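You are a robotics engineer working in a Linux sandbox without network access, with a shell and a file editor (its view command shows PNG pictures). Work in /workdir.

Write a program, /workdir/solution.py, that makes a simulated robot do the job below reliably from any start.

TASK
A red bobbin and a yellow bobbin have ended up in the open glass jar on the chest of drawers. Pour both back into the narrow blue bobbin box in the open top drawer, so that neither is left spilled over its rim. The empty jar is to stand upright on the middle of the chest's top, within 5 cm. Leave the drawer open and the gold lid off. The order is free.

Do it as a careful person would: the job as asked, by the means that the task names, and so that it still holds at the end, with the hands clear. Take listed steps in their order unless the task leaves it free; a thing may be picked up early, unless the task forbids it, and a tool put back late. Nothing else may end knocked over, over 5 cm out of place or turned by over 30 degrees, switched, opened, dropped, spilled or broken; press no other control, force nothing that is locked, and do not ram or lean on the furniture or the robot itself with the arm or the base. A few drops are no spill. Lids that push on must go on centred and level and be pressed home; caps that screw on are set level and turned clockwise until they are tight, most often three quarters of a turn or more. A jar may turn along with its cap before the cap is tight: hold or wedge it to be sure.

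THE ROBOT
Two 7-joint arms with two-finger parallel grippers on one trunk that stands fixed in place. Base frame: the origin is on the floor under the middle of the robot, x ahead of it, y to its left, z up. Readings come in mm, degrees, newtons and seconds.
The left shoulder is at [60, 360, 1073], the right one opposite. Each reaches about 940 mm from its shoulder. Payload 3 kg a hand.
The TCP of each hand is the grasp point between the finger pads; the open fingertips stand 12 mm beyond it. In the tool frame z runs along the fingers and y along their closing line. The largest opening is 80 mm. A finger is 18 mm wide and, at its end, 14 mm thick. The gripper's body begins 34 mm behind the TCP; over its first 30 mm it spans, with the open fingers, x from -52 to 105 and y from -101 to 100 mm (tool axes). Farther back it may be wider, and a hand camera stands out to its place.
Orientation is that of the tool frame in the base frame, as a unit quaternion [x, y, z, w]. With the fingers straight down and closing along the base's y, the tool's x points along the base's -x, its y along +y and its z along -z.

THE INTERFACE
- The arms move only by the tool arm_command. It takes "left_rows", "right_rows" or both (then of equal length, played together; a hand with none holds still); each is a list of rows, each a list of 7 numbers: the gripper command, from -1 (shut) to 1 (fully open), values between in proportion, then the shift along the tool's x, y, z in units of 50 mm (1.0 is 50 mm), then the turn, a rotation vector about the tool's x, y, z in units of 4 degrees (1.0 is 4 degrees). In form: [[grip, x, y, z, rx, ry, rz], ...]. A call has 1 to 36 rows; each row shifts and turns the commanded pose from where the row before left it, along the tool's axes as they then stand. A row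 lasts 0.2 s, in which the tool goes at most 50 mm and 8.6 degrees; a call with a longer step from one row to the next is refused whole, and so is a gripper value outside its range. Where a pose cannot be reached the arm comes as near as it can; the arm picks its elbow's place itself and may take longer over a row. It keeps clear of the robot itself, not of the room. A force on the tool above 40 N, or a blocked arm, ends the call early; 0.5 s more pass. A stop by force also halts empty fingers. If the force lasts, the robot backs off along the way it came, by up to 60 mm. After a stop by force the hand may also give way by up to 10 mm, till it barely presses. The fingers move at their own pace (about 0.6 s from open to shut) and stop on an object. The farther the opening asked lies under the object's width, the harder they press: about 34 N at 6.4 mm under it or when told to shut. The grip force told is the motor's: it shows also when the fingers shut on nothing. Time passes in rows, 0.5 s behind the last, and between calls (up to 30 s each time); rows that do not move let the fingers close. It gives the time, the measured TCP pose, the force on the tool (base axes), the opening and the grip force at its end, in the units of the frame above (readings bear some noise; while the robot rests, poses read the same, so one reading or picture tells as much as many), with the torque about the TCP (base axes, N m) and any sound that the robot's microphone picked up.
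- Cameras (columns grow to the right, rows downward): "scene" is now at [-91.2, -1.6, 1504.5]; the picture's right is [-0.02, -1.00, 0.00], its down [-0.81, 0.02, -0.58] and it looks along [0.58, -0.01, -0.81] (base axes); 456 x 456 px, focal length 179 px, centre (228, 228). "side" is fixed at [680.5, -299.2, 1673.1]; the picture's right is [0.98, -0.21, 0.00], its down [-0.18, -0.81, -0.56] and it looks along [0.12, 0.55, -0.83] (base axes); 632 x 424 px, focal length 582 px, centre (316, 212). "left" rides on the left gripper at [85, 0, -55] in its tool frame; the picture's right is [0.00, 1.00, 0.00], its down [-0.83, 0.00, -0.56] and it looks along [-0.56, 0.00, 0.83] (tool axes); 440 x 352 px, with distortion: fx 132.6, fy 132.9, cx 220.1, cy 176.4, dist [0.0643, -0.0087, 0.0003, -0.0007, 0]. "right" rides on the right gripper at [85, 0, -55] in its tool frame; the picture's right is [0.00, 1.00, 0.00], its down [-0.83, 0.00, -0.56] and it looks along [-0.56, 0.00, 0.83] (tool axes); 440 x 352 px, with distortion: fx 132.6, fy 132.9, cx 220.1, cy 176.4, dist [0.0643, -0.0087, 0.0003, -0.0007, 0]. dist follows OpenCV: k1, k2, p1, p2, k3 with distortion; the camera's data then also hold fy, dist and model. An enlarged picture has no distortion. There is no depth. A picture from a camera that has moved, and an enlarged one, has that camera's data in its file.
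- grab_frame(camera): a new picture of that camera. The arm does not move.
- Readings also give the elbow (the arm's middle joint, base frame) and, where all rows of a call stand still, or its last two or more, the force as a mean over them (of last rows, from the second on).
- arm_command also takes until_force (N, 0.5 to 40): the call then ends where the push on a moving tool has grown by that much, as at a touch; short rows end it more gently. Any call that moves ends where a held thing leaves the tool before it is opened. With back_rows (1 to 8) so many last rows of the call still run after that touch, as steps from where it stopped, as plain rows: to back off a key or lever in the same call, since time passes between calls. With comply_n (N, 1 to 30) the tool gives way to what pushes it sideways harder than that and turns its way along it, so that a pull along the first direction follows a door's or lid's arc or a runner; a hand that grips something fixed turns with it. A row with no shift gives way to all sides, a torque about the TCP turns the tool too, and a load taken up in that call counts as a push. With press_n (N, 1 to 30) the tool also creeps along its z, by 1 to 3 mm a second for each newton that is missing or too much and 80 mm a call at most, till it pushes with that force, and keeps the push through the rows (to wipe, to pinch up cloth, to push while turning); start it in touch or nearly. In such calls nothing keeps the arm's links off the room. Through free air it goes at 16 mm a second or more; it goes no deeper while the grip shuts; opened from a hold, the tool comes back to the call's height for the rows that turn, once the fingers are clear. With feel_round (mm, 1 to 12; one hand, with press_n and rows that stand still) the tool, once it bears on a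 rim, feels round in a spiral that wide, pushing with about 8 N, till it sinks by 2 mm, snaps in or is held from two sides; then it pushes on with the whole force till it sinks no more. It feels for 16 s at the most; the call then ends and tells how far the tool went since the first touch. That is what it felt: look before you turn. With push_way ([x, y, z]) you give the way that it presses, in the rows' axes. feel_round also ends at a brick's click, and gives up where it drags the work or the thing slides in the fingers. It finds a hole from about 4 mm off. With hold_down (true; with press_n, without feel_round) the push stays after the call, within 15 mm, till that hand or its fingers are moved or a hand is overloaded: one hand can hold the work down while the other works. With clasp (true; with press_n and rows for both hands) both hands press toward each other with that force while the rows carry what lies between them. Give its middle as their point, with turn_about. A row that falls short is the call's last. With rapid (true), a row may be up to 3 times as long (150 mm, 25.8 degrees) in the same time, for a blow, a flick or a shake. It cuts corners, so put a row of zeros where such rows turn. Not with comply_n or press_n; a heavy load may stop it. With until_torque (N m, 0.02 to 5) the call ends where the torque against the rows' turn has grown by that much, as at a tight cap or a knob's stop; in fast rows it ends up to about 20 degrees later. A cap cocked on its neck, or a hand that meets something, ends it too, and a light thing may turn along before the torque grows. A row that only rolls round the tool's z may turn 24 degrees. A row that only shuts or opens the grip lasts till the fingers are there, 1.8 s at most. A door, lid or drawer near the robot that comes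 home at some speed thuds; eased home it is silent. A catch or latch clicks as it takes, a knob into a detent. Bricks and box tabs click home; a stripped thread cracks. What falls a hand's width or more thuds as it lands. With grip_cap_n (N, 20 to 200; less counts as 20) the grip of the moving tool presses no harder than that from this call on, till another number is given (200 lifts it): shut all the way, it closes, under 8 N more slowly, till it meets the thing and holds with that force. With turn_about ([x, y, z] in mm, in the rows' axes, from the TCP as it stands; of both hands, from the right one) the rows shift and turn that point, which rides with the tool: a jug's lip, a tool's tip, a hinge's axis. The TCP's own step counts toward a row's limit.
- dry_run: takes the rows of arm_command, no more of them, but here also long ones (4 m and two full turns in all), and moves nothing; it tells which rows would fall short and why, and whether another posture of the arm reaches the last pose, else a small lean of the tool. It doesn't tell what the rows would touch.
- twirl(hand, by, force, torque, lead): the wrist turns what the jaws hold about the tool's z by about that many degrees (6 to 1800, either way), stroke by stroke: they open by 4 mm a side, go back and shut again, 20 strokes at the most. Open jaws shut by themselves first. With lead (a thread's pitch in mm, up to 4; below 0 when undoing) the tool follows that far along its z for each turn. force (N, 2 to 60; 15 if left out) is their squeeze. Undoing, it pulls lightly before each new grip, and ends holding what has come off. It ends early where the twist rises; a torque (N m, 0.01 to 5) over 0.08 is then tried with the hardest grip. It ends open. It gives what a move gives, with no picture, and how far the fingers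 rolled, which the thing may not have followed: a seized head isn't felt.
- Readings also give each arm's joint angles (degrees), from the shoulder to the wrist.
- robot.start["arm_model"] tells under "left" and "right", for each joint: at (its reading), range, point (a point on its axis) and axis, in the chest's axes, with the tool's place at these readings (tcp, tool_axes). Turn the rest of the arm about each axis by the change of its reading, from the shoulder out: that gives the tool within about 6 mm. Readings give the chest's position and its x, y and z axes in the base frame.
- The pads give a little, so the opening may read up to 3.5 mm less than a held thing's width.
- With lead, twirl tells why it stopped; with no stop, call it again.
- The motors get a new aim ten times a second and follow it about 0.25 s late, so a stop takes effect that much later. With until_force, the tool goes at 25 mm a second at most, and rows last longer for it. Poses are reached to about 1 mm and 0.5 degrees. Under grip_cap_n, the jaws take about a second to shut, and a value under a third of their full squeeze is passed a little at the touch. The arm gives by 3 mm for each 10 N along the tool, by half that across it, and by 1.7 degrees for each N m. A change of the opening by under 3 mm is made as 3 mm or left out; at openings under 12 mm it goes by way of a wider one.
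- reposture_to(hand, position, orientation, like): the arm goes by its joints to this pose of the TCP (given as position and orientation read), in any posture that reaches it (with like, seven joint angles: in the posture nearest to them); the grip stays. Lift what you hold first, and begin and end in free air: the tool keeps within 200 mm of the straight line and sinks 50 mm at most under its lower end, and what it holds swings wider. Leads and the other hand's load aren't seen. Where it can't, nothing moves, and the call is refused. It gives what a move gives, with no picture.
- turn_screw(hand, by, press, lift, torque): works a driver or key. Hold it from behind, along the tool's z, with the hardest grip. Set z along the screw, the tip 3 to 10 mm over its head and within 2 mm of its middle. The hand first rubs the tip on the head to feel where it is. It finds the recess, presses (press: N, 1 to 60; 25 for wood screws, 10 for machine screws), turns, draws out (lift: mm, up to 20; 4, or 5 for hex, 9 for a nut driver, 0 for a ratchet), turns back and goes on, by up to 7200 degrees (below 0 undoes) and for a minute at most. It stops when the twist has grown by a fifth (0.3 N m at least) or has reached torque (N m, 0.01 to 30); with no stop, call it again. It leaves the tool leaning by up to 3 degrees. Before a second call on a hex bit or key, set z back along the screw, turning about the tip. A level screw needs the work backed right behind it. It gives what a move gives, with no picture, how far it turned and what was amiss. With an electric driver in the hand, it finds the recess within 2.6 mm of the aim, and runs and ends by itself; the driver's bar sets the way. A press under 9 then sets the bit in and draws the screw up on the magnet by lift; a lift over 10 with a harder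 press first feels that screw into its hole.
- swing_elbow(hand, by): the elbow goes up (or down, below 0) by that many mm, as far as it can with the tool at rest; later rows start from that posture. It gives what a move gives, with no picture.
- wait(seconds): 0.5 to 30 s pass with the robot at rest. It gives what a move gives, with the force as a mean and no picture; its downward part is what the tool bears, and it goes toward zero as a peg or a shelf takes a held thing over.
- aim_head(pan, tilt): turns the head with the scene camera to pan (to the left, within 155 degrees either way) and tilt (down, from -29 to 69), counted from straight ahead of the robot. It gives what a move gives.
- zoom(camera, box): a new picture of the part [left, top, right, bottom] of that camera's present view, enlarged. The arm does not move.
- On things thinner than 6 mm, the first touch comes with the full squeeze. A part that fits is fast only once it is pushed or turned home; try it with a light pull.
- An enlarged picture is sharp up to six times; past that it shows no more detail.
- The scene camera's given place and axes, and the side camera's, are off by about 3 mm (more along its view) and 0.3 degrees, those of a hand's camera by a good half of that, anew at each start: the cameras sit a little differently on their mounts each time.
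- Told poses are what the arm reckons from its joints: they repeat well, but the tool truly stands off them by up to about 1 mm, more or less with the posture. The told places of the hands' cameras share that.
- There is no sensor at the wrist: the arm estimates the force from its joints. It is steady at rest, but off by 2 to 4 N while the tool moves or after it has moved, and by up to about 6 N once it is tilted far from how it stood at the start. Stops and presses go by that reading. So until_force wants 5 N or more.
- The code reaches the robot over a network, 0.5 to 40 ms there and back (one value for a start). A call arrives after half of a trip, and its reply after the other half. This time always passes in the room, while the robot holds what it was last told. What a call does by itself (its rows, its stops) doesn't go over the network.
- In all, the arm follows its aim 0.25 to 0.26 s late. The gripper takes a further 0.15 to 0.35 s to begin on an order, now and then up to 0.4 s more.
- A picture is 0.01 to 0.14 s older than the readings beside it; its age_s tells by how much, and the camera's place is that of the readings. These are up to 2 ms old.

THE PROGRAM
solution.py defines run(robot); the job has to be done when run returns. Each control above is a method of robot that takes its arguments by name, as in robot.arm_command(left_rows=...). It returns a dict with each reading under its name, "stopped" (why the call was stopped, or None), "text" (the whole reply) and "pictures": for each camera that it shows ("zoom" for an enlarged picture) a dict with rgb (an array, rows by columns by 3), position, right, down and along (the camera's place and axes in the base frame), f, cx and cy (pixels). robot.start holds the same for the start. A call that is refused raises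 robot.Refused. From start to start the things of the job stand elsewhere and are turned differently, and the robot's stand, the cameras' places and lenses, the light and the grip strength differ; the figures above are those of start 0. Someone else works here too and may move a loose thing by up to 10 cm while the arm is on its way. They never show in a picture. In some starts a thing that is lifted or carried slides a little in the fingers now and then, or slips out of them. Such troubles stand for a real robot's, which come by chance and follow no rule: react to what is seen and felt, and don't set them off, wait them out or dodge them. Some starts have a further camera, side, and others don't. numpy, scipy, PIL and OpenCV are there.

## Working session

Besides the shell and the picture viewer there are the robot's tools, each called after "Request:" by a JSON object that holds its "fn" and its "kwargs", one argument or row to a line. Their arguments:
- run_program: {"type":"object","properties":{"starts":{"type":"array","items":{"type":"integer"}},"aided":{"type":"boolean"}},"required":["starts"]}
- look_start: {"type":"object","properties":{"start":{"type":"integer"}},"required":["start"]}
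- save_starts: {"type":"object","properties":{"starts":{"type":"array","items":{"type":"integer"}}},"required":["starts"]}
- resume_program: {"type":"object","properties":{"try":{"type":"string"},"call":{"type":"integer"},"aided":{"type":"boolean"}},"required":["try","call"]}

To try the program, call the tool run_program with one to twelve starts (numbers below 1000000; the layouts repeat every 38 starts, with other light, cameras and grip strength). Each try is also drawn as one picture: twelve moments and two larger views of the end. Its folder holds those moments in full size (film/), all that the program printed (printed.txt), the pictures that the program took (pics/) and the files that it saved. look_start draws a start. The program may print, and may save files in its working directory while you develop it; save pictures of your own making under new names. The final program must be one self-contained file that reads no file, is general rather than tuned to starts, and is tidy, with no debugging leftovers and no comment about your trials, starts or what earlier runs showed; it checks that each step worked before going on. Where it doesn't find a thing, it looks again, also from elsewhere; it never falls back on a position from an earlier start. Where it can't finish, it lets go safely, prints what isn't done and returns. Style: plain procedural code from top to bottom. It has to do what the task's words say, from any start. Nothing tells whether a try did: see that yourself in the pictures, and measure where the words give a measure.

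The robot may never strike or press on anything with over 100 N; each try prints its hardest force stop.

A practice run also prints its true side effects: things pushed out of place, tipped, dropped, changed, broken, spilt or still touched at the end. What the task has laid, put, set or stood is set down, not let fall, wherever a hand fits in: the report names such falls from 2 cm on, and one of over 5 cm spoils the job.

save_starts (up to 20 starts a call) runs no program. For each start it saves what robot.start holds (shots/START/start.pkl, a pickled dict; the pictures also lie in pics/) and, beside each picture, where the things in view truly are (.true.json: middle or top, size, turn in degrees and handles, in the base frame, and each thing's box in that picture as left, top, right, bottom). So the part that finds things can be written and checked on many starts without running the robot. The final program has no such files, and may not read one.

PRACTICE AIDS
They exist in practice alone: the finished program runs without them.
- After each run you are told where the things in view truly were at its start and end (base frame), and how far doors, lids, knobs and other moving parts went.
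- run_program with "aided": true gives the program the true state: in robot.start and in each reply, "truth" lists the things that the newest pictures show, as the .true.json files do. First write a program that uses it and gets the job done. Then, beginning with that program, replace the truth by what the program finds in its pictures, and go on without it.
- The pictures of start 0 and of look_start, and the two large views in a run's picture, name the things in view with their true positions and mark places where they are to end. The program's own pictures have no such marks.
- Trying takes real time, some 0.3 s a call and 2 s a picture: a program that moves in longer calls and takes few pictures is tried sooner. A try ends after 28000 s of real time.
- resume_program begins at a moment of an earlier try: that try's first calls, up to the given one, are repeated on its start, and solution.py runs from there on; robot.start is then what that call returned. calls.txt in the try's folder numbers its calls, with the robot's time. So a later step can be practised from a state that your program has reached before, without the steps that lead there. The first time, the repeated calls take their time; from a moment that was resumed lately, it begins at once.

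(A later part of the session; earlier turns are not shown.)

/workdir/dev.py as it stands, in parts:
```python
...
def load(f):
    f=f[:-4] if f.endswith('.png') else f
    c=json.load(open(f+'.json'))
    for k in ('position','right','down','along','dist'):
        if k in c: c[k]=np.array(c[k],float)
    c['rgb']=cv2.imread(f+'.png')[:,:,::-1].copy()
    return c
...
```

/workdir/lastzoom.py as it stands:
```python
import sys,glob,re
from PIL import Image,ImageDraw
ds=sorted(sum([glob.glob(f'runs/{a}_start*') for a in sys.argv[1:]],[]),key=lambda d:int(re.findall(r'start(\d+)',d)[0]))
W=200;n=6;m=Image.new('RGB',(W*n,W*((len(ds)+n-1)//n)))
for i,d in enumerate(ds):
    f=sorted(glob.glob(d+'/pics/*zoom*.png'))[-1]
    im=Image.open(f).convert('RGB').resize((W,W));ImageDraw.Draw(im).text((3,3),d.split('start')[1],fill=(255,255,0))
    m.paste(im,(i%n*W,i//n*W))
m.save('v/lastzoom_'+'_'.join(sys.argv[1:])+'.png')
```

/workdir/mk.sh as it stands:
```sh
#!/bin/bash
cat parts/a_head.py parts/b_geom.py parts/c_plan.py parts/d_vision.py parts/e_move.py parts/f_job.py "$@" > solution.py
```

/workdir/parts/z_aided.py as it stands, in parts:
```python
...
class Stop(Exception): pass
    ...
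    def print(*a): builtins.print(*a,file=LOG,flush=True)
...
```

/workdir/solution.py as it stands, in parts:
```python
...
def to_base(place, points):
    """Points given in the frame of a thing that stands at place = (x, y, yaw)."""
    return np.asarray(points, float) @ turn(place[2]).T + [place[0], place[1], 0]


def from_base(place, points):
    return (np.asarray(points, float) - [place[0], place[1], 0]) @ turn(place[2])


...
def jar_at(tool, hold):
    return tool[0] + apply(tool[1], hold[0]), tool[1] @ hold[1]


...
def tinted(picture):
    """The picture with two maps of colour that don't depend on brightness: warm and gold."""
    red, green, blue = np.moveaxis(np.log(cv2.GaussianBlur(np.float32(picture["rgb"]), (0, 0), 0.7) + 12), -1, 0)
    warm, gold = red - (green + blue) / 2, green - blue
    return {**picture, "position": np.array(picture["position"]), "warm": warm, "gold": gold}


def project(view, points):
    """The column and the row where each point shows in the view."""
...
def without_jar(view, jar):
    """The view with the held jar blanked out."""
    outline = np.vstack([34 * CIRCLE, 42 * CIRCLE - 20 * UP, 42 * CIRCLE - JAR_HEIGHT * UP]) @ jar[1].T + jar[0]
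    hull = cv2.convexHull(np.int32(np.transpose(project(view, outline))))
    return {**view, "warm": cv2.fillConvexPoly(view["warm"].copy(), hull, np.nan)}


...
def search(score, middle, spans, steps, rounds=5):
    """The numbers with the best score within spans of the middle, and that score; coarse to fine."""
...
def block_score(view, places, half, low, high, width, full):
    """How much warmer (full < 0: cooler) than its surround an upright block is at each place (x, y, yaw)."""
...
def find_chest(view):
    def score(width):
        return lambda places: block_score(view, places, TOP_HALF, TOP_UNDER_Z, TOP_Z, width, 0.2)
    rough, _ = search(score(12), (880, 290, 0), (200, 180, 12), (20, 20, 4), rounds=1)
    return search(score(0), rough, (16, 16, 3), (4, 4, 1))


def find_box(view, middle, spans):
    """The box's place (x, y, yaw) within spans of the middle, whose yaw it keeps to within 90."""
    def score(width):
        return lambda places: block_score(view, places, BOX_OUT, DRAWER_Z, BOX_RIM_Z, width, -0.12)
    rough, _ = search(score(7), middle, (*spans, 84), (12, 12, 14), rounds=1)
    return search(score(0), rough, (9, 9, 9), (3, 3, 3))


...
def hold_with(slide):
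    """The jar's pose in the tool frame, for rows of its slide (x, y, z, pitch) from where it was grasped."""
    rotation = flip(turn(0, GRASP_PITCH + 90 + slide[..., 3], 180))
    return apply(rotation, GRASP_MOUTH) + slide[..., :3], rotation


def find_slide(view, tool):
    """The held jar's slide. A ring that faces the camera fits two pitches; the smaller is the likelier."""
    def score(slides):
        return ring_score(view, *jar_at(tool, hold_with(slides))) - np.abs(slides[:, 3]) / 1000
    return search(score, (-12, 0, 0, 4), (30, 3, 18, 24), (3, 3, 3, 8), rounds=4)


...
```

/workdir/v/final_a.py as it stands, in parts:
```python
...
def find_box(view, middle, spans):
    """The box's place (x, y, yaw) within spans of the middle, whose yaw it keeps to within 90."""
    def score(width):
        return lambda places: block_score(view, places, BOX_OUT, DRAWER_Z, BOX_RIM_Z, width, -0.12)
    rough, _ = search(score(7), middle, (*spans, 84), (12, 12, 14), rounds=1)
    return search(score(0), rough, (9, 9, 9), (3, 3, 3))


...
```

View /workdir/v/lastzoom_022.png

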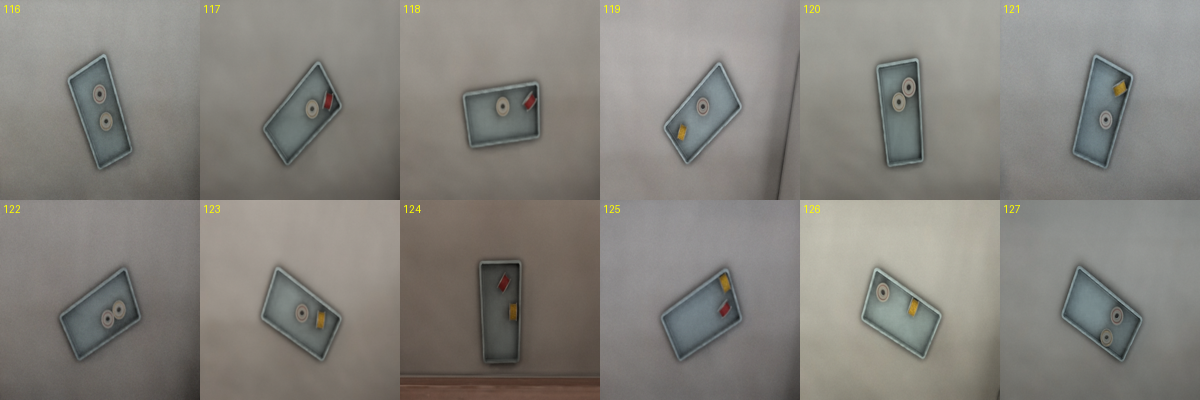

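```bash
cd /workdir && python3 - <<'E'
import json,numpy as np,cv2
from PIL import Image
import solution as S
d='runs/022_start125/pics/'
ims=[]
for n in ('027_left','030_left','082_left','085_left'):
    j=json.load(open(d+n+'.json'));rgb=np.array(Image.open(d+n+'.png').convert('RGB'))
    v=S.tinted({**j,'rgb':rgb})
    # tool pose from the camera
    R=np.array([j['right'],j['down'],j['along']]).T@np.array([[0,1,0],[-.829,0,-.559],[-.559,0,.829]])
    p=np.array(j['position'])-R@[85,0,-55]
    sl,sc=S.find_slide(v,(p,R));hold=S.hold_with(sl)
    box=np.array([467,373,-64.])
    w=S.without_jar(v,S.jar_at((p,R),hold))
    seen,score=S.find_box(w,box,(110,110))
    near,s2=S.find_box(w,box,(12,12))
    print(n,p.round(),sl.round(1),round(sc,2),seen.round(1),round(score,2),near.round(1),round(s2,2))
    im=cv2.resize(rgb,None,fx=2,fy=2)
    for pl,c in((box,(0,255,0)),(seen,(255,0,255))):
        for q in np.transpose(S.project(v,S.to_base(pl,S.BOX_RIM))): cv2.circle(im,(int(2*q[0]+1),int(2*q[1]+1)),1,c,-1)
    ims.append(im)
Image.fromarray(np.hstack([ims[1],ims[3]])).resize((1400,560)).save('v/s125.png')
E
```

```text
027_left [467. 317. 960.] [0.  1.3 0.4 2.5] 0.57 [467.8 375.2 -63.9] 0.57 [467.8 375.2 -63.8] 0.57
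030_left [470. 327. 712.] [0.  1.1 0.4 2. ] 0.56 [467.6 374.6 -63.7] 0.39 [467.6 374.6 -63.7] 0.39
082_left [417. 327. 959.] [-1.1  1.3 -0.2  6. ] 0.6 [466.2 377.  -61.7] 0.34 [466.2 377.  -61.7] 0.34
085_left [455. 331. 714.] [-0.6  1.1 -0.8  4.5] 0.61 [467.4 374.8 -63. ] 0.39 [467.4 374.8 -63. ] 0.39
```

View /workdir/v/s125.png

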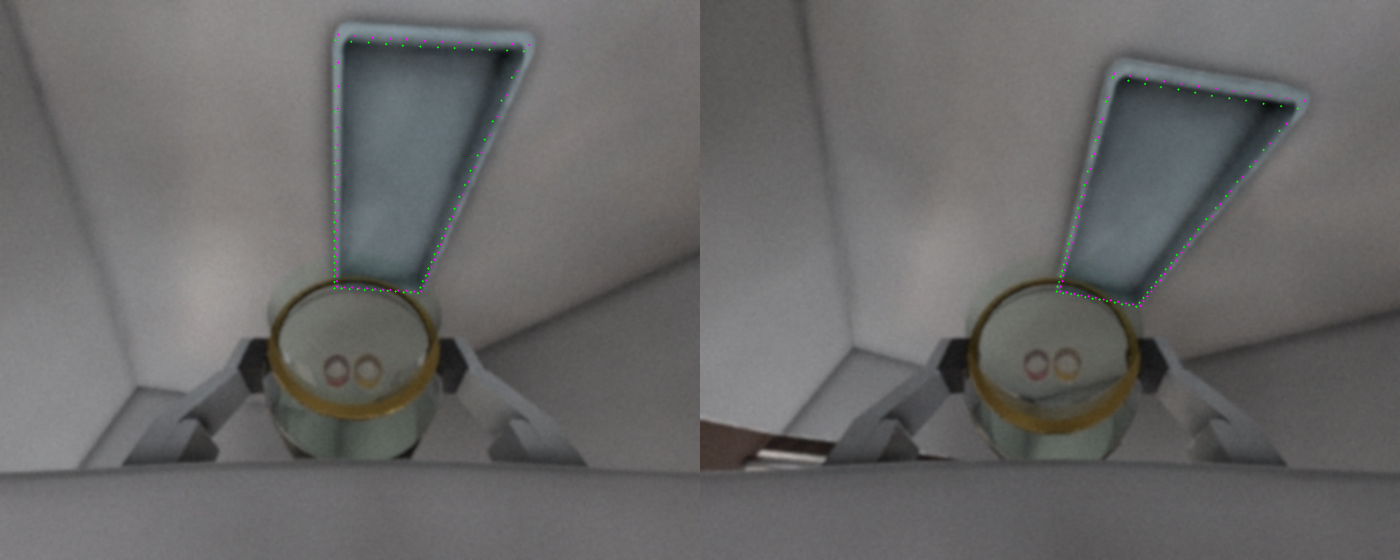

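```bash
cd /workdir && cat > t_125.py <<'E'
import json,numpy as np,cv2
from PIL import Image
import solution as S
np.set_printoptions(precision=2,suppress=True)
d='runs/022_start125/pics/'
def load(n):
    j=json.load(open(d+n+'.json'));rgb=np.array(Image.open(d+n+'.png').convert('RGB'))
    v=S.tinted({**j,'rgb':rgb})
    R=np.array([j['right'],j['down'],j['along']]).T@np.array([[0,1,0],[-.829,0,-.559],[-.559,0,.829]])
    return v,(np.array(j['position'])-R@[85,0,-55],R)
v,_=load('004_left')
chest,_=S.find_chest(v);box,sc=S.find_box(v,np.r_[S.to_base(chest,S.DRAWER_MIDDLE)[:2],0],(160,280));print(chest,box,sc)
for n in ('027_left','030_left'):
    v,t=load(n);hold=S.hold_with(S.find_slide(v,t)[0]);w=S.without_jar(v,S.jar_at(t,hold))
    seen,score=S.find_box(w,box,(110,110));print(n,seen,score,S.from_base(box,seen))
    sc=lambda width:(lambda places:S.block_score(w,places,S.BOX_OUT,S.DRAWER_Z,S.BOX_RIM_Z,width,-0.12))
    print(' rough',S.search(sc(7),box,(110,110,84),(12,12,14),rounds=1),' at box',sc(7)(box[None]),sc(0)(box[None]))
    if score>0.28: box=seen
E
python3 t_125.py
```

```text
[797.75 270.25   0.47] [465.27 374.71 -64.78] 0.6470039
027_left [467.8  375.18 -63.84] 0.5692038 [  0.65   2.49 -63.84]
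 rough (array([465.27, 380.71, -64.78]), np.float32(0.7688751))  at box [0.64] [0.55]
030_left [479.37 410.21  26.12] 0.25348106 [-26.35  25.83  26.12]
 rough (array([480.02, 405.62,  27.16]), np.float32(0.35252437))  at box [0.31] [0.38]
```

```bash
cd /workdir && python3 - <<'E'
f='parts/d_vision.py';s=open(f).read()
a="""    rough, _ = search(score(7), middle, (*spans, 84), (12, 12, 14), rounds=1)
    return search(score(0), rough, (9, 9, 9), (3, 3, 3))
"""
b="""    rough, _ = search(score(7), middle, (*spans, 84), (12, 12, 14), rounds=1)
    return max((search(score(0), place, (9, 9, 9), (3, 3, 3)) for place in (rough, middle)), key=lambda fit: fit[1])
"""
assert a in s;open(f,'w').write(s.replace(a,b))
E
./mk.sh && awk 'length>120' solution.py; python3 t_125.py
cat > t_near.py <<'E'
import json,glob,re,sys,numpy as np,importlib.util
from PIL import Image
from multiprocessing import Pool
import solution as S
sp=importlib.util.spec_from_file_location('O','v/final_a.py');O=importlib.util.module_from_spec(sp);sp.loader.exec_module(O)
np.set_printoptions(precision=1,suppress=True)
def load(f):
    j=json.load(open(f[:-4]+'.json'));rgb=np.array(Image.open(f).convert('RGB'))
    v=S.tinted({**j,'rgb':rgb})
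    R=np.array([j['right'],j['down'],j['along']]).T@np.array([[0,1,0],[-.829,0,-.559],[-.559,0,.829]])
    return v,(np.array(j['position'])-R@[85,0,-55],R)
def one(d):
    fs=sorted(glob.glob(d+'/pics/*_left.png'))[1:]
    v,_=load(fs[0]);chest,_=S.find_chest(v);mid=np.r_[S.to_base(chest,S.DRAWER_MIDDLE)[:2],0]
    box,sc=S.find_box(v,mid,(160,280));bo,_=O.find_box(v,mid,(160,280))
    out=d.split('/')[1]+f' {sc:.2f} d{np.abs(box-bo).max():.1f} |'
    for f in fs[1:]:
        v,t=load(f)
        if t[1][2,2]>-0.8 or t[0][2]>975: continue
        hold=S.hold_with(S.find_slide(v,t)[0]);w=S.without_jar(v,S.jar_at(t,hold))
        a,sa=S.find_box(w,box,(110,110));b,sb=O.find_box(w,box,(110,110))
        out+=f' z{t[0][2]:.0f} {sa:.2f}/{np.abs(a-box).max():.0f}'+(f' (old {sb:.2f}/{np.abs(b-box).max():.0f})' if np.abs(a-b).max()>2 else '')
    return out
with Pool(4) as p:
    for o in p.map(one,sorted(sum([glob.glob(f'runs/{a}_start*') for a in sys.argv[1:]],[]))): print(o)
E
OMP_NUM_THREADS=1 python3 t_near.py 020 021 022
```

```text
[797.75 270.25   0.47] [465.27 374.71 -64.78] 0.6470039
027_left [467.8  375.18 -63.84] 0.5692038 [  0.65   2.49 -63.84]
 rough (array([465.27, 380.71, -64.78]), np.float32(0.7688751))  at box [0.64] [0.55]
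030_left [467.52 374.61 -63.66] 0.38919368 [  0.38  -0.5  -63.66]
 rough (array([480.02, 405.62,  27.16]), np.float32(0.35252437))  at box [0.31] [0.38]
020_start100 0.60 d0.0 | z961 0.61/1 z712 0.38/1 z718 0.36/1
020_start101 0.67 d0.0 | z965 0.63/4 z713 0.34/2 z714 0.33/3
020_start102 0.63 d0.0 | z961 0.65/1
020_start103 0.69 d0.0 | z960 0.53/2 z710 0.41/1 z710 0.40/1
020_start92 0.67 d0.0 | z963 0.63/7 z711 0.42/7 z712 0.40/7
020_start93 0.64 d0.0 | z962 0.61/2 z714 0.30/3 z714 0.24/7 (old 0.24/31)
020_start94 0.68 d0.0 | z961 0.66/1 z709 0.39/1 z709 0.38/0
020_start95 0.60 d0.0 | z962 0.33/3 z721 0.36/1 z720 0.34/2
020_start96 0.65 d0.0 | z964 0.66/1
020_start97 0.65 d0.0 | z964 0.68/2
020_start98 0.64 d0.0 | z964 0.62/3 z712 0.39/2 z711 0.39/2
020_start99 0.62 d0.0 | z964 0.64/3 z713 0.43/2 z713 0.41/2
021_start104 0.66 d0.0 | z963 0.58/1 z710 0.45/1 z719 0.45/1
021_start105 0.67 d0.0 | z963 0.29/1 z711 0.26/1 z711 0.26/1
021_start106 0.65 d0.0 | z963 0.60/2 z709 0.42/2 z708 0.43/2
021_start107 0.64 d0.0 | z964 0.64/1 z711 0.43/2 z711 0.42/2
021_start108 0.62 d0.0 | z963 0.59/2
021_start109 0.56 d0.0 | z963 0.56/2
021_start110 0.69 d0.0 | z963 0.45/3 z709 0.40/2 z708 0.37/3
021_start111 0.59 d0.0 | z965 0.58/1 z714 0.35/3 z716 0.31/3
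021_start112 0.57 d0.0 | z964 0.58/3
021_start113 0.64 d0.0 | z964 0.61/4 z711 0.39/4 z712 0.38/5
021_start114 0.67 d0.0 | z963 0.62/7
021_start115 0.61 d0.0 | z962 0.28/4 z712 0.30/2 z711 0.32/2
022_start116 0.68 d0.0 | z962 0.36/2 z713 0.36/3 z711 0.36/3
022_start117 0.64 d0.0 | z968 0.61/4 z713 0.40/1 z717 0.36/1
022_start118 0.57 d0.0 | z962 0.55/3 z710 0.35/1 z712 0.36/2
022_start119 0.64 d0.0 | z965 0.63/3 z716 0.39/4 z718 0.38/4
022_start120 0.63 d0.0 | z962 0.29/2 z708 0.22/2 (old 0.21/88) z709 0.21/3
022_start121 0.63 d0.0 | z963 0.37/1 z710 0.30/1 z711 0.27/1
022_start122 0.64 d0.0 | z963 0.58/2 z710 0.39/3 z711 0.37/2
022_start123 0.59 d0.0 | z962 0.58/1 z711 0.38/2 z710 0.37/2
022_start124 0.59 d0.0 | z966 0.63/6 z718 0.58/4 z714 0.52/4
022_start125 0.65 d0.0 | z960 0.57/3 z712 0.39/2 z959 0.34/3 z714 0.39/2 z710 0.40/2 (old 0.28/17)
022_start126 0.69 d0.0 | z962 0.64/1 z712 0.39/0 z716 0.35/0
022_start127 0.70 d0.0 | z963 0.66/3 z710 0.38/4 z709 0.38/4
```

Request:
{"fn": "run_program", "kwargs": {
  "starts": [125,86,83]
}}

```text
start 125: the program ran to its end; ended at 107 s after 50 calls; force stops 0; side effects: none; picture: runs/023_start125/film.png
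truly, at the start (base frame, mm): button jar middle [700.0, 112.0, 896.0], turned -90.0 degrees; bobbin box top [467.0, 373.0, 638.0], turned -64.0 degrees; cloth chest top top [798.0, 270.0, 850.0], turned -90.0 degrees; thread bobbin middle [700.0, 125.0, 860.0], turned -90.0 degrees; bobbin box middle [467.0, 373.0, 643.0], turned -64.0 degrees; thread bobbin middle [700.0, 99.0, 860.0], turned -90.0 degrees; jar lid middle [800.0, -8.0, 857.0], turned -90.0 degrees
truly, at the end (base frame, mm): button jar middle [796.0, 270.0, 896.0], turned -90.0 degrees; bobbin box top [467.0, 373.0, 638.0], turned -64.0 degrees; cloth chest top top [798.0, 270.0, 850.0], turned -90.0 degrees; thread bobbin middle [443.0, 410.0, 650.0], turned 23.0 degrees; bobbin box middle [467.0, 373.0, 643.0], turned -64.0 degrees; thread bobbin middle [431.0, 396.0, 649.0], turned -64.0 degrees; top cloth chest drawer middle [422.0, 270.0, 684.0], slid to 310.0 (shut 0.0, open 313.0)
truly, parts that move: top cloth chest drawer slides from 0 (shut) to 313 (open) mm: 310 at the start, 310 to 310 on the way, 310 at the end; middle cloth chest drawer slides from 0 (shut) to 313 (open) mm: 0 at the start, 0 to 0 on the way, 0 at the end

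start 86: the program ran to its end; ended at 116 s after 62 calls; force stops 0; side effects: none; picture: runs/023_start86/film.png
truly, at the start (base frame, mm): button jar middle [809.0, 150.0, 896.0], turned -90.0 degrees; bobbin box top [716.0, 319.0, 638.0], turned 1.0 degrees; cloth chest top top [948.0, 270.0, 850.0], turned -90.0 degrees; thread bobbin middle [809.0, 163.0, 860.0], turned -90.0 degrees; bobbin box middle [716.0, 319.0, 643.0], turned 1.0 degrees; thread bobbin middle [809.0, 137.0, 860.0], turned -90.0 degrees
truly, at the end (base frame, mm): button jar middle [949.0, 268.0, 896.0], turned -89.0 degrees; bobbin box top [716.0, 319.0, 638.0], turned 1.0 degrees; cloth chest top top [948.0, 270.0, 850.0], turned -90.0 degrees; thread bobbin middle [720.0, 334.0, 649.0], turned 47.0 degrees; bobbin box middle [716.0, 319.0, 643.0], turned 1.0 degrees; thread bobbin middle [764.0, 332.0, 650.0], turned -85.0 degrees; jar lid middle [909.0, 30.0, 857.0], turned -90.0 degrees; top cloth chest drawer middle [573.0, 270.0, 684.0], slid to 310.0 (shut 0.0, open 313.0)
truly, parts that move: top cloth chest drawer slides from 0 (shut) to 313 (open) mm: 310 at the start, 310 to 310 on the way, 310 at the end; middle cloth chest drawer slides from 0 (shut) to 313 (open) mm: 0 at the start, 0 to 0 on the way, 0 at the end

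start 83: the program ran to its end; ended at 104 s after 46 calls; force stops 0; side effects: none; picture: runs/023_start83/film.png
truly, at the start (base frame, mm): button jar middle [743.0, 150.0, 896.0], turned -90.0 degrees; bobbin box top [609.0, 290.0, 638.0], turned 161.0 degrees; cloth chest top top [898.0, 270.0, 850.0], turned -90.0 degrees; thread bobbin middle [743.0, 163.0, 860.0], turned -90.0 degrees; bobbin box middle [609.0, 290.0, 643.0], turned 161.0 degrees; thread bobbin middle [743.0, 137.0, 860.0], turned -90.0 degrees
truly, at the end (base frame, mm): button jar middle [895.0, 268.0, 896.0], turned -91.0 degrees; bobbin box top [609.0, 290.0, 638.0], turned 161.0 degrees; cloth chest top top [898.0, 270.0, 850.0], turned -90.0 degrees; thread bobbin middle [565.0, 299.0, 645.0], turned 87.0 degrees; bobbin box middle [609.0, 290.0, 643.0], turned 161.0 degrees; thread bobbin middle [584.0, 297.0, 651.0], turned 40.0 degrees; top cloth chest drawer middle [523.0, 270.0, 684.0], slid to 310.0 (shut 0.0, open 313.0); jar lid middle [843.0, 30.0, 857.0], turned -90.0 degrees
truly, parts that move: top cloth chest drawer slides from 0 (shut) to 313 (open) mm: 310 at the start, 310 to 310 on the way, 310 at the end; middle cloth chest drawer slides from 0 (shut) to 313 (open) mm: 0 at the start, 0 to 0 on the way, 0 at the end
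```

Request:
{"fn": "run_program", "kwargs": {
  "starts": [128,129,130,131,132,133,134,135,136,137,138,139]
}}

```text
start 128: the program ran to its end; ended at 102 s after 48 calls; force stops 0; side effects: none; picture: runs/024_start128/film.png
truly, at the start (base frame, mm): button jar middle [700.0, 120.0, 896.0], turned -90.0 degrees; bobbin box top [470.0, 436.0, 638.0], turned -53.0 degrees; cloth chest top top [798.0, 270.0, 850.0], turned -90.0 degrees; thread bobbin middle [700.0, 133.0, 860.0], turned -90.0 degrees; bobbin box middle [470.0, 436.0, 643.0], turned -53.0 degrees; thread bobbin middle [700.0, 107.0, 860.0], turned -90.0 degrees
truly, at the end (base frame, mm): button jar middle [802.0, 278.0, 896.0], turned -90.0 degrees; bobbin box top [470.0, 436.0, 638.0], turned -53.0 degrees; cloth chest top top [798.0, 270.0, 850.0], turned -90.0 degrees; thread bobbin middle [457.0, 480.0, 650.0], turned -90.0 degrees; bobbin box middle [470.0, 436.0, 643.0], turned -53.0 degrees; thread bobbin middle [440.0, 449.0, 645.0], turned -153.0 degrees; top cloth chest drawer middle [422.0, 270.0, 684.0], slid to 310.0 (shut 0.0, open 313.0)
truly, parts that move: top cloth chest drawer slides from 0 (shut) to 313 (open) mm: 310 at the start, 310 to 310 on the way, 310 at the end; middle cloth chest drawer slides from 0 (shut) to 313 (open) mm: 0 at the start, 0 to 0 on the way, 0 at the end

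start 129: the program ran to its end; ended at 106 s after 49 calls; force stops 0; side effects: none; picture: runs/024_start129/film.png
truly, at the start (base frame, mm): button jar middle [700.0, 64.0, 896.0], turned -90.0 degrees; bobbin box top [496.0, 360.0, 638.0], turned -89.0 degrees; cloth chest top top [798.0, 270.0, 850.0], turned -90.0 degrees; thread bobbin middle [700.0, 77.0, 860.0], turned -90.0 degrees; bobbin box middle [496.0, 360.0, 643.0], turned -89.0 degrees; thread bobbin middle [700.0, 51.0, 860.0], turned -90.0 degrees; jar lid middle [800.0, -56.0, 857.0], turned -90.0 degrees
truly, at the end (base frame, mm): button jar middle [799.0, 270.0, 896.0], turned -90.0 degrees; bobbin box top [496.0, 360.0, 638.0], turned -89.0 degrees; cloth chest top top [798.0, 270.0, 850.0], turned -90.0 degrees; thread bobbin middle [494.0, 350.0, 650.0], turned -65.0 degrees; bobbin box middle [496.0, 360.0, 643.0], turned -89.0 degrees; thread bobbin middle [486.0, 369.0, 645.0], turned 71.0 degrees; top cloth chest drawer middle [423.0, 270.0, 684.0], slid to 310.0 (shut 0.0, open 313.0)
truly, parts that move: top cloth chest drawer slides from 0 (shut) to 313 (open) mm: 310 at the start, 310 to 310 on the way, 310 at the end; middle cloth chest drawer slides from 0 (shut) to 313 (open) mm: 0 at the start, 0 to 0 on the way, 0 at the end

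start 130: the program ran to its end; ended at 105 s after 50 calls; force stops 0; side effects: none; picture: runs/024_start130/film.png
truly, at the start (base frame, mm): button jar middle [718.0, 150.0, 896.0], turned -90.0 degrees; bobbin box top [541.0, 285.0, 638.0], turned 42.0 degrees; cloth chest top top [848.0, 270.0, 850.0], turned -90.0 degrees; thread bobbin middle [718.0, 163.0, 860.0], turned -90.0 degrees; bobbin box middle [541.0, 285.0, 643.0], turned 42.0 degrees; thread bobbin middle [718.0, 137.0, 860.0], turned -90.0 degrees; jar lid middle [818.0, 30.0, 857.0], turned -90.0 degrees
truly, at the end (base frame, mm): button jar middle [845.0, 268.0, 896.0], turned -90.0 degrees; bobbin box top [541.0, 285.0, 638.0], turned 42.0 degrees; cloth chest top top [848.0, 270.0, 850.0], turned -90.0 degrees; thread bobbin middle [529.0, 283.0, 649.0], turned -12.0 degrees; bobbin box middle [541.0, 285.0, 643.0], turned 42.0 degrees; thread bobbin middle [529.0, 297.0, 649.0], turned -22.0 degrees; top cloth chest drawer middle [473.0, 270.0, 684.0], slid to 310.0 (shut 0.0, open 313.0); jar lid middle [818.0, 30.0, 857.0], turned -90.0 degrees
truly, parts that move: top cloth chest drawer slides from 0 (shut) to 313 (open) mm: 310 at the start, 310 to 310 on the way, 310 at the end; middle cloth chest drawer slides from 0 (shut) to 313 (open) mm: 0 at the start, 0 to 0 on the way, 0 at the end

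start 131: the program ran to its end; ended at 101 s after 48 calls; force stops 0; side effects: none; picture: runs/024_start131/film.png
truly, at the start (base frame, mm): button jar middle [684.0, 200.0, 896.0], turned -90.0 degrees; bobbin box top [518.0, 411.0, 638.0], turned 93.0 degrees; cloth chest top top [848.0, 320.0, 850.0], turned -90.0 degrees; thread bobbin middle [684.0, 213.0, 860.0], turned -90.0 degrees; bobbin box middle [518.0, 411.0, 643.0], turned 93.0 degrees; thread bobbin middle [684.0, 187.0, 860.0], turned -90.0 degrees; jar lid middle [784.0, 80.0, 857.0], turned -90.0 degrees; second window handle middle [394.0, 829.0, 1424.0], turned to 0.0 degrees (shut 0.0, open 90.0)
truly, at the end (base frame, mm): button jar middle [854.0, 323.0, 896.0], turned -91.0 degrees; bobbin box top [518.0, 411.0, 638.0], turned 93.0 degrees; cloth chest top top [848.0, 320.0, 850.0], turned -90.0 degrees; thread bobbin middle [505.0, 454.0, 645.0], turned -73.0 degrees; bobbin box middle [518.0, 411.0, 643.0], turned 93.0 degrees; thread bobbin middle [503.0, 400.0, 650.0], turned -103.0 degrees; top cloth chest drawer middle [472.0, 320.0, 684.0], slid to 310.0 (shut 0.0, open 313.0); jar lid middle [784.0, 80.0, 857.0], turned -90.0 degrees
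truly, parts that move: second window handle turns from 0 (shut) to 90 (open) degrees: 0 at the start, 0 to 0 on the way, 0 at the end; top cloth chest drawer slides from 0 (shut) to 313 (open) mm: 310 at the start, 310 to 310 on the way, 310 at the end; middle cloth chest drawer slides from 0 (shut) to 313 (open) mm: 0 at the start, 0 to 0 on the way, 0 at the end

start 132: the program ran to its end; ended at 103 s after 48 calls; force stops 0; side effects: none; picture: runs/024_start132/film.png
truly, at the start (base frame, mm): button jar middle [750.0, 94.0, 896.0], turned -90.0 degrees; bobbin box top [566.0, 350.0, 638.0], turned 82.0 degrees; cloth chest top top [848.0, 270.0, 850.0], turned -90.0 degrees; thread bobbin middle [750.0, 107.0, 860.0], turned -90.0 degrees; bobbin box middle [566.0, 350.0, 643.0], turned 82.0 degrees; thread bobbin middle [750.0, 81.0, 860.0], turned -90.0 degrees
truly, at the end (base frame, mm): button jar middle [853.0, 265.0, 896.0], turned -90.0 degrees; bobbin box top [566.0, 350.0, 638.0], turned 82.0 degrees; cloth chest top top [848.0, 270.0, 850.0], turned -90.0 degrees; thread bobbin middle [556.0, 340.0, 645.0], turned 60.0 degrees; bobbin box middle [566.0, 350.0, 643.0], turned 82.0 degrees; thread bobbin middle [560.0, 360.0, 645.0], turned -79.0 degrees; top cloth chest drawer middle [472.0, 270.0, 684.0], slid to 310.0 (shut 0.0, open 313.0)
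truly, parts that move: top cloth chest drawer slides from 0 (shut) to 313 (open) mm: 310 at the start, 310 to 310 on the way, 310 at the end; middle cloth chest drawer slides from 0 (shut) to 313 (open) mm: 0 at the start, 0 to 0 on the way, 0 at the end

start 133: the program ran to its end; ended at 145 s after 69 calls; force stops 0; side effects: none; picture: runs/024_start133/film.png
truly, at the start (base frame, mm): button jar middle [719.0, 150.0, 896.0], turned -90.0 degrees; bobbin box top [559.0, 431.0, 638.0], turned -151.0 degrees; cloth chest top top [848.0, 270.0, 850.0], turned -90.0 degrees; thread bobbin middle [719.0, 163.0, 860.0], turned -90.0 degrees; bobbin box middle [559.0, 431.0, 643.0], turned -151.0 degrees; thread bobbin middle [719.0, 137.0, 860.0], turned -90.0 degrees; jar lid middle [819.0, 30.0, 857.0], turned -90.0 degrees
truly, at the end (base frame, mm): button jar middle [848.0, 264.0, 896.0], turned -90.0 degrees; bobbin box top [559.0, 431.0, 638.0], turned -151.0 degrees; cloth chest top top [848.0, 270.0, 850.0], turned -90.0 degrees; thread bobbin middle [582.0, 429.0, 645.0], turned 93.0 degrees; bobbin box middle [559.0, 431.0, 643.0], turned -151.0 degrees; thread bobbin middle [555.0, 528.0, 646.0], turned -102.0 degrees; top cloth chest drawer middle [472.0, 270.0, 684.0], slid to 310.0 (shut 0.0, open 313.0); jar lid middle [819.0, 30.0, 857.0], turned -90.0 degrees
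truly, parts that move: top cloth chest drawer slides from 0 (shut) to 313 (open) mm: 310 at the start, 310 to 310 on the way, 310 at the end; middle cloth chest drawer slides from 0 (shut) to 313 (open) mm: 0 at the start, 0 to 0 on the way, 0 at the end
Not done: 1 of the two bobbins seen lying in the box.

start 134: the program ran to its end; ended at 102 s after 49 calls; force stops 0; side effects: none; picture: runs/024_start134/film.png
truly, at the start (base frame, mm): button jar middle [750.0, 66.0, 896.0], turned -90.0 degrees; bobbin box top [626.0, 333.0, 638.0], turned 146.0 degrees; cloth chest top top [848.0, 270.0, 850.0], turned -90.0 degrees; thread bobbin middle [750.0, 79.0, 860.0], turned -90.0 degrees; bobbin box middle [626.0, 333.0, 643.0], turned 146.0 degrees; thread bobbin middle [750.0, 53.0, 860.0], turned -90.0 degrees; jar lid middle [850.0, -54.0, 857.0], turned -90.0 degrees
truly, at the end (base frame, mm): button jar middle [846.0, 275.0, 896.0], turned -87.0 degrees; bobbin box top [626.0, 333.0, 638.0], turned 146.0 degrees; cloth chest top top [848.0, 270.0, 850.0], turned -90.0 degrees; thread bobbin middle [584.0, 350.0, 649.0], turned -37.0 degrees; bobbin box middle [626.0, 333.0, 643.0], turned 146.0 degrees; thread bobbin middle [599.0, 370.0, 645.0], turned -72.0 degrees; top cloth chest drawer middle [473.0, 270.0, 684.0], slid to 310.0 (shut 0.0, open 313.0)
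truly, parts that move: top cloth chest drawer slides from 0 (shut) to 313 (open) mm: 310 at the start, 310 to 310 on the way, 310 at the end; middle cloth chest drawer slides from 0 (shut) to 313 (open) mm: 0 at the start, 0 to 0 on the way, 0 at the end

start 135: the program ran to its end; ended at 151 s after 73 calls; force stops 0; side effects: none; picture: runs/024_start135/film.png
truly, at the start (base frame, mm): button jar middle [668.0, 150.0, 896.0], turned -90.0 degrees; bobbin box top [627.0, 335.0, 638.0], turned 52.0 degrees; cloth chest top top [848.0, 270.0, 850.0], turned -90.0 degrees; thread bobbin middle [668.0, 163.0, 860.0], turned -90.0 degrees; bobbin box middle [627.0, 335.0, 643.0], turned 52.0 degrees; thread bobbin middle [668.0, 137.0, 860.0], turned -90.0 degrees; jar lid middle [768.0, 30.0, 857.0], turned -90.0 degrees
truly, at the end (base frame, mm): button jar middle [850.0, 271.0, 896.0], turned -94.0 degrees; bobbin box top [627.0, 335.0, 638.0], turned 52.0 degrees; cloth chest top top [848.0, 270.0, 850.0], turned -90.0 degrees; thread bobbin middle [642.0, 355.0, 645.0], turned 178.0 degrees; bobbin box middle [627.0, 335.0, 643.0], turned 52.0 degrees; thread bobbin middle [651.0, 378.0, 649.0], turned 144.0 degrees; jar lid middle [768.0, 30.0, 857.0], turned -90.0 degrees; top cloth chest drawer middle [472.0, 270.0, 684.0], slid to 310.0 (shut 0.0, open 313.0)
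truly, parts that move: top cloth chest drawer slides from 0 (shut) to 313 (open) mm: 310 at the start, 310 to 310 on the way, 310 at the end; middle cloth chest drawer slides from 0 (shut) to 313 (open) mm: 0 at the start, 0 to 0 on the way, 0 at the end
Setback: stopped in row 1 (left hand): the held thing left the tool; the commanded pose is now the measured one
Setback: the jar isn't seen upright on the middle of the top

start 136: the program ran to its end; ended at 107 s after 48 calls; force stops 0; side effects: none; picture: runs/024_start136/film.png
truly, at the start (base frame, mm): button jar middle [789.0, 150.0, 896.0], turned -90.0 degrees; bobbin box top [528.0, 363.0, 638.0], turned 43.0 degrees; cloth chest top top [848.0, 270.0, 850.0], turned -90.0 degrees; thread bobbin middle [789.0, 163.0, 860.0], turned -90.0 degrees; bobbin box middle [528.0, 363.0, 643.0], turned 43.0 degrees; thread bobbin middle [789.0, 137.0, 860.0], turned -90.0 degrees
truly, at the end (base frame, mm): button jar middle [846.0, 270.0, 896.0], turned -90.0 degrees; bobbin box top [528.0, 363.0, 638.0], turned 43.0 degrees; cloth chest top top [848.0, 270.0, 850.0], turned -90.0 degrees; thread bobbin middle [545.0, 388.0, 650.0], turned 80.0 degrees; bobbin box middle [528.0, 363.0, 643.0], turned 43.0 degrees; thread bobbin middle [567.0, 381.0, 649.0], turned 105.0 degrees; top cloth chest drawer middle [472.0, 270.0, 684.0], slid to 310.0 (shut 0.0, open 313.0)
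truly, parts that move: top cloth chest drawer slides from 0 (shut) to 313 (open) mm: 310 at the start, 310 to 310 on the way, 310 at the end; middle cloth chest drawer slides from 0 (shut) to 313 (open) mm: 0 at the start, 0 to 0 on the way, 0 at the end

start 137: the program ran to its end; ended at 128 s after 72 calls; force stops 0; side effects: none; picture: runs/024_start137/film.png
truly, at the start (base frame, mm): button jar middle [761.0, 150.0, 896.0], turned -90.0 degrees; bobbin box top [603.0, 405.0, 638.0], turned 87.0 degrees; cloth chest top top [898.0, 270.0, 850.0], turned -90.0 degrees; thread bobbin middle [761.0, 163.0, 860.0], turned -90.0 degrees; bobbin box middle [603.0, 405.0, 643.0], turned 87.0 degrees; thread bobbin middle [761.0, 137.0, 860.0], turned -90.0 degrees; jar lid middle [861.0, 30.0, 857.0], turned -90.0 degrees
truly, at the end (base frame, mm): button jar middle [896.0, 267.0, 896.0], turned -90.0 degrees; bobbin box top [603.0, 405.0, 638.0], turned 87.0 degrees; cloth chest top top [898.0, 270.0, 850.0], turned -90.0 degrees; thread bobbin middle [621.0, 429.0, 645.0], turned -154.0 degrees; bobbin box middle [603.0, 405.0, 643.0], turned 87.0 degrees; thread bobbin middle [590.0, 437.0, 645.0], turned -82.0 degrees; top cloth chest drawer middle [522.0, 270.0, 684.0], slid to 310.0 (shut 0.0, open 313.0)
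truly, parts that move: top cloth chest drawer slides from 0 (shut) to 313 (open) mm: 310 at the start, 310 to 310 on the way, 310 at the end; middle cloth chest drawer slides from 0 (shut) to 313 (open) mm: 0 at the start, 0 to 0 on the way, 0 at the end

start 138: the program ran to its end; ended at 105 s after 48 calls; force stops 0; side effects: none; picture: runs/024_start138/film.png
truly, at the start (base frame, mm): button jar middle [717.0, 150.0, 896.0], turned -90.0 degrees; bobbin box top [560.0, 419.0, 638.0], turned -96.0 degrees; cloth chest top top [848.0, 270.0, 850.0], turned -90.0 degrees; thread bobbin middle [717.0, 163.0, 860.0], turned -90.0 degrees; bobbin box middle [560.0, 419.0, 643.0], turned -96.0 degrees; thread bobbin middle [717.0, 137.0, 860.0], turned -90.0 degrees
truly, at the end (base frame, mm): button jar middle [851.0, 271.0, 896.0], turned -90.0 degrees; bobbin box top [560.0, 419.0, 638.0], turned -96.0 degrees; cloth chest top top [848.0, 270.0, 850.0], turned -90.0 degrees; thread bobbin middle [547.0, 423.0, 650.0], turned 12.0 degrees; bobbin box middle [560.0, 419.0, 643.0], turned -96.0 degrees; thread bobbin middle [557.0, 453.0, 650.0], turned 129.0 degrees; top cloth chest drawer middle [472.0, 270.0, 684.0], slid to 310.0 (shut 0.0, open 313.0)
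truly, parts that move: top cloth chest drawer slides from 0 (shut) to 313 (open) mm: 310 at the start, 310 to 310 on the way, 310 at the end; middle cloth chest drawer slides from 0 (shut) to 313 (open) mm: 0 at the start, 0 to 0 on the way, 0 at the end

start 139: the program ran to its end; ended at 107 s after 50 calls; force stops 0; side effects: none; picture: runs/024_start139/film.png
truly, at the start (base frame, mm): button jar middle [750.0, 71.0, 896.0], turned -90.0 degrees; bobbin box top [532.0, 389.0, 638.0], turned 158.0 degrees; cloth chest top top [848.0, 270.0, 850.0], turned -90.0 degrees; thread bobbin middle [750.0, 84.0, 860.0], turned -90.0 degrees; bobbin box middle [532.0, 389.0, 643.0], turned 158.0 degrees; thread bobbin middle [750.0, 58.0, 860.0], turned -90.0 degrees; jar lid middle [850.0, -49.0, 857.0], turned -90.0 degrees
truly, at the end (base frame, mm): button jar middle [850.0, 270.0, 896.0], turned -90.0 degrees; bobbin box top [532.0, 389.0, 638.0], turned 158.0 degrees; cloth chest top top [848.0, 270.0, 850.0], turned -90.0 degrees; thread bobbin middle [507.0, 384.0, 650.0], turned -177.0 degrees; bobbin box middle [532.0, 389.0, 643.0], turned 158.0 degrees; thread bobbin middle [517.0, 410.0, 650.0], turned 6.0 degrees; top cloth chest drawer middle [472.0, 270.0, 684.0], slid to 310.0 (shut 0.0, open 313.0)
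truly, parts that move: top cloth chest drawer slides from 0 (shut) to 313 (open) mm: 310 at the start, 310 to 310 on the way, 310 at the end; middle cloth chest drawer slides from 0 (shut) to 313 (open) mm: 0 at the start, 0 to 0 on the way, 0 at the end
```

```bash
cd /workdir && python3 lastzoom.py 024; for s in 133 135 137; do echo == $s; awk '{printf "%s:%s:%s ", $1,$2,substr($4,1,4)}' runs/024_start$s/calls.txt; echo; ls runs/024_start$s/pics | grep png | tr '\n' ' '; echo; done
cat > allpics.py <<'E'
import sys,glob
from PIL import Image,ImageDraw
d=sys.argv[1];fs=[f for f in sorted(glob.glob(d+'/pics/*.png')) if '/000_' not in f]
if len(sys.argv)>2: fs=fs[int(sys.argv[2]):int(sys.argv[3])]
n=5;W,H=300,240;m=Image.new('RGB',(W*n,H*((len(fs)+n-1)//n)))
for i,f in enumerate(fs):
    im=Image.open(f).convert('RGB').resize((W,H));ImageDraw.Draw(im).text((3,3),f.split('/')[-1],fill=(255,255,0));m.paste(im,(i%n*W,i//n*H))
m.save('v/all_'+d.split('/')[1]+'.png')
E
python3 allpics.py runs/024_start133 6 21; python3 allpics.py runs/024_start135 6 31;python3 allpics.py runs/024_start137 5 25
```

```text
== 133
1:3.5:arm_ 2:5.5:repo 3:5.5:grab 4:30.4:repo 5:30.4:grab 6:30.4:zoom 7:31.5:arm_ 8:31.5:grab 9:33.7:arm_ 10:33.7:grab 11:35.7:arm_ 12:35.7:grab 13:36.5:arm_ 14:38.4:arm_ 15:39.7:arm_ 16:39.7:grab 17:46.9:arm_ 18:48.0:repo 19:49.2:repo 20:50.5:repo 21:53.4:arm_ 22:53.4:grab 23:60.1:arm_ 24:60.1:grab 25:66.2:arm_ 26:71.7:arm_ 27:73.8:arm_ 28:76.1:arm_ 29:78.2:arm_ 30:81.3:arm_ 31:81.3:grab 32:86.6:arm_ 33:88.0:repo 34:89.2:repo 35:93.9:arm_ 36:93.9:grab 37:96.4:arm_ 38:96.4:grab 39:97.5:arm_ 40:100.3:arm_ 41:100.3:grab 42:101.6:arm_ 43:104.3:arm_ 44:104.3:grab 45:107.5:repo 46:107.5:grab 47:107.6:zoom 48:108.8:repo 49:108.8:grab 50:108.8:zoom 51:112.1:arm_ 52:113.5:repo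 53:115.1:repo 54:116.5:repo 55:117.8:repo 56:122.3:arm_ 57:130.0:arm_ 58:131.3:arm_ 59:135.8:arm_ 60:137.2:repo 61:138.6:repo 62:140.0:repo 63:141.4:repo 64:143.0:repo 65:143.0:grab 66:143.0:zoom 67:144.9:repo 68:144.9:grab 69:144.9:zoom 
000_left.png 000_right.png 000_scene.png 000_side.png 004_left.png 007_left.png 008_zoom.png 010_left.png 012_left.png 015_left.png 019_left.png 027_left.png 030_left.png 040_left.png 047_left.png 049_left.png 053_left.png 056_left.png 059_left.png 060_zoom.png 062_left.png 063_zoom.png 082_left.png 083_zoom.png 086_left.png 087_zoom.png 
== 135
1:2.5:arm_ 2:4.4:repo 3:4.4:grab 4:30.2:repo 5:30.2:grab 6:30.3:zoom 7:32.1:arm_ 8:32.1:grab 9:33.7:arm_ 10:33.7:grab 11:35.7:arm_ 12:35.7:grab 13:36.6:arm_ 14:38.2:arm_ 15:39.5:arm_ 16:39.5:grab 17:40.2:arm_ 18:41.7:wait 19:41.7:grab 20:43.0:arm_ 21:45.7:arm_ 22:45.7:grab 23:47.3:wait 24:48.0:arm_ 25:51.1:repo 26:51.1:grab 27:78.1:repo 28:78.1:grab 29:78.1:zoom 30:79.2:arm_ 31:79.2:grab 32:80.6:arm_ 33:80.6:grab 34:82.6:arm_ 35:82.7:grab 36:83.5:arm_ 37:85.3:arm_ 38:86.6:arm_ 39:86.6:grab 40:91.2:arm_ 41:92.5:repo 42:94.0:repo 43:95.3:repo 44:96.6:repo 45:97.9:arm_ 46:97.9:grab 47:104.8:arm_ 48:104.8:grab 49:109.7:arm_ 50:115.2:arm_ 51:117.3:arm_ 52:119.7:arm_ 53:121.8:arm_ 54:124.9:arm_ 55:124.9:grab 56:129.2:arm_ 57:130.5:repo 58:131.8:repo 59:133.2:repo 60:134.5:repo 61:136.8:arm_ 62:136.8:grab 63:139.6:arm_ 64:139.6:grab 65:140.7:arm_ 66:143.6:arm_ 67:143.6:grab 68:145.1:arm_ 69:147.8:arm_ 70:147.8:grab 71:151.3:repo 72:151.3:grab 73:151.3:zoom 
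000_left.png 000_right.png 000_scene.png 000_side.png 003_left.png 006_left.png 007_zoom.png 009_left.png 011_left.png 014_left.png 018_left.png 022_left.png 025_left.png 030_left.png 033_left.png 034_zoom.png 036_left.png 038_left.png 040_left.png 045_left.png 054_left.png 057_left.png 066_left.png 075_left.png 077_left.png 080_left.png 084_left.png 086_left.png 087_zoom.png 
== 137
1:2.5:arm_ 2:3.9:repo 3:3.9:grab 4:29.0:repo 5:29.0:grab 6:29.0:zoom 7:30.3:arm_ 8:30.3:grab 9:31.7:arm_ 10:31.7:grab 11:33.8:arm_ 12:33.8:grab 13:34.6:arm_ 14:36.4:arm_ 15:37.7:arm_ 16:37.7:grab 17:39.1:arm_ 18:41.9:arm_ 19:42.8:arm_ 20:42.8:grab 21:44.2:arm_ 22:44.2:grab 23:46.2:arm_ 24:46.2:grab 25:47.0:arm_ 26:48.9:arm_ 27:50.1:arm_ 28:50.1:grab 29:51.4:arm_ 30:54.1:arm_ 31:55.0:arm_ 32:55.0:grab 33:56.4:arm_ 34:56.4:grab 35:58.5:arm_ 36:58.5:grab 37:59.3:arm_ 38:60.9:arm_ 39:62.2:arm_ 40:62.2:grab 41:67.5:arm_ 42:68.9:repo 43:70.2:repo 44:71.5:repo 45:73.2:arm_ 46:73.2:grab 47:80.2:arm_ 48:80.2:grab 49:85.6:arm_ 50:91.2:arm_ 51:93.3:arm_ 52:95.6:arm_ 53:97.7:arm_ 54:100.8:arm_ 55:100.8:grab 56:105.5:arm_ 57:106.9:repo 58:108.2:repo 59:109.5:repo 60:112.6:arm_ 61:112.7:grab 62:115.8:arm_ 63:115.9:grab 64:117.7:arm_ 65:120.1:arm_ 66:120.1:grab 67:121.6:arm_ 68:124.3:arm_ 69:124.3:grab 70:127.7:repo 71:127.7:grab 72:127.7:zoom 
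000_left.png 000_right.png 000_scene.png 000_side.png 003_left.png 006_left.png 007_zoom.png 009_left.png 011_left.png 013_left.png 018_left.png 023_left.png 025_left.png 027_left.png 032_left.png 037_left.png 039_left.png 041_left.png 046_left.png 054_left.png 057_left.png 067_left.png 075_left.png 077_left.png 081_left.png 084_left.png 087_left.png 088_zoom.png 
```

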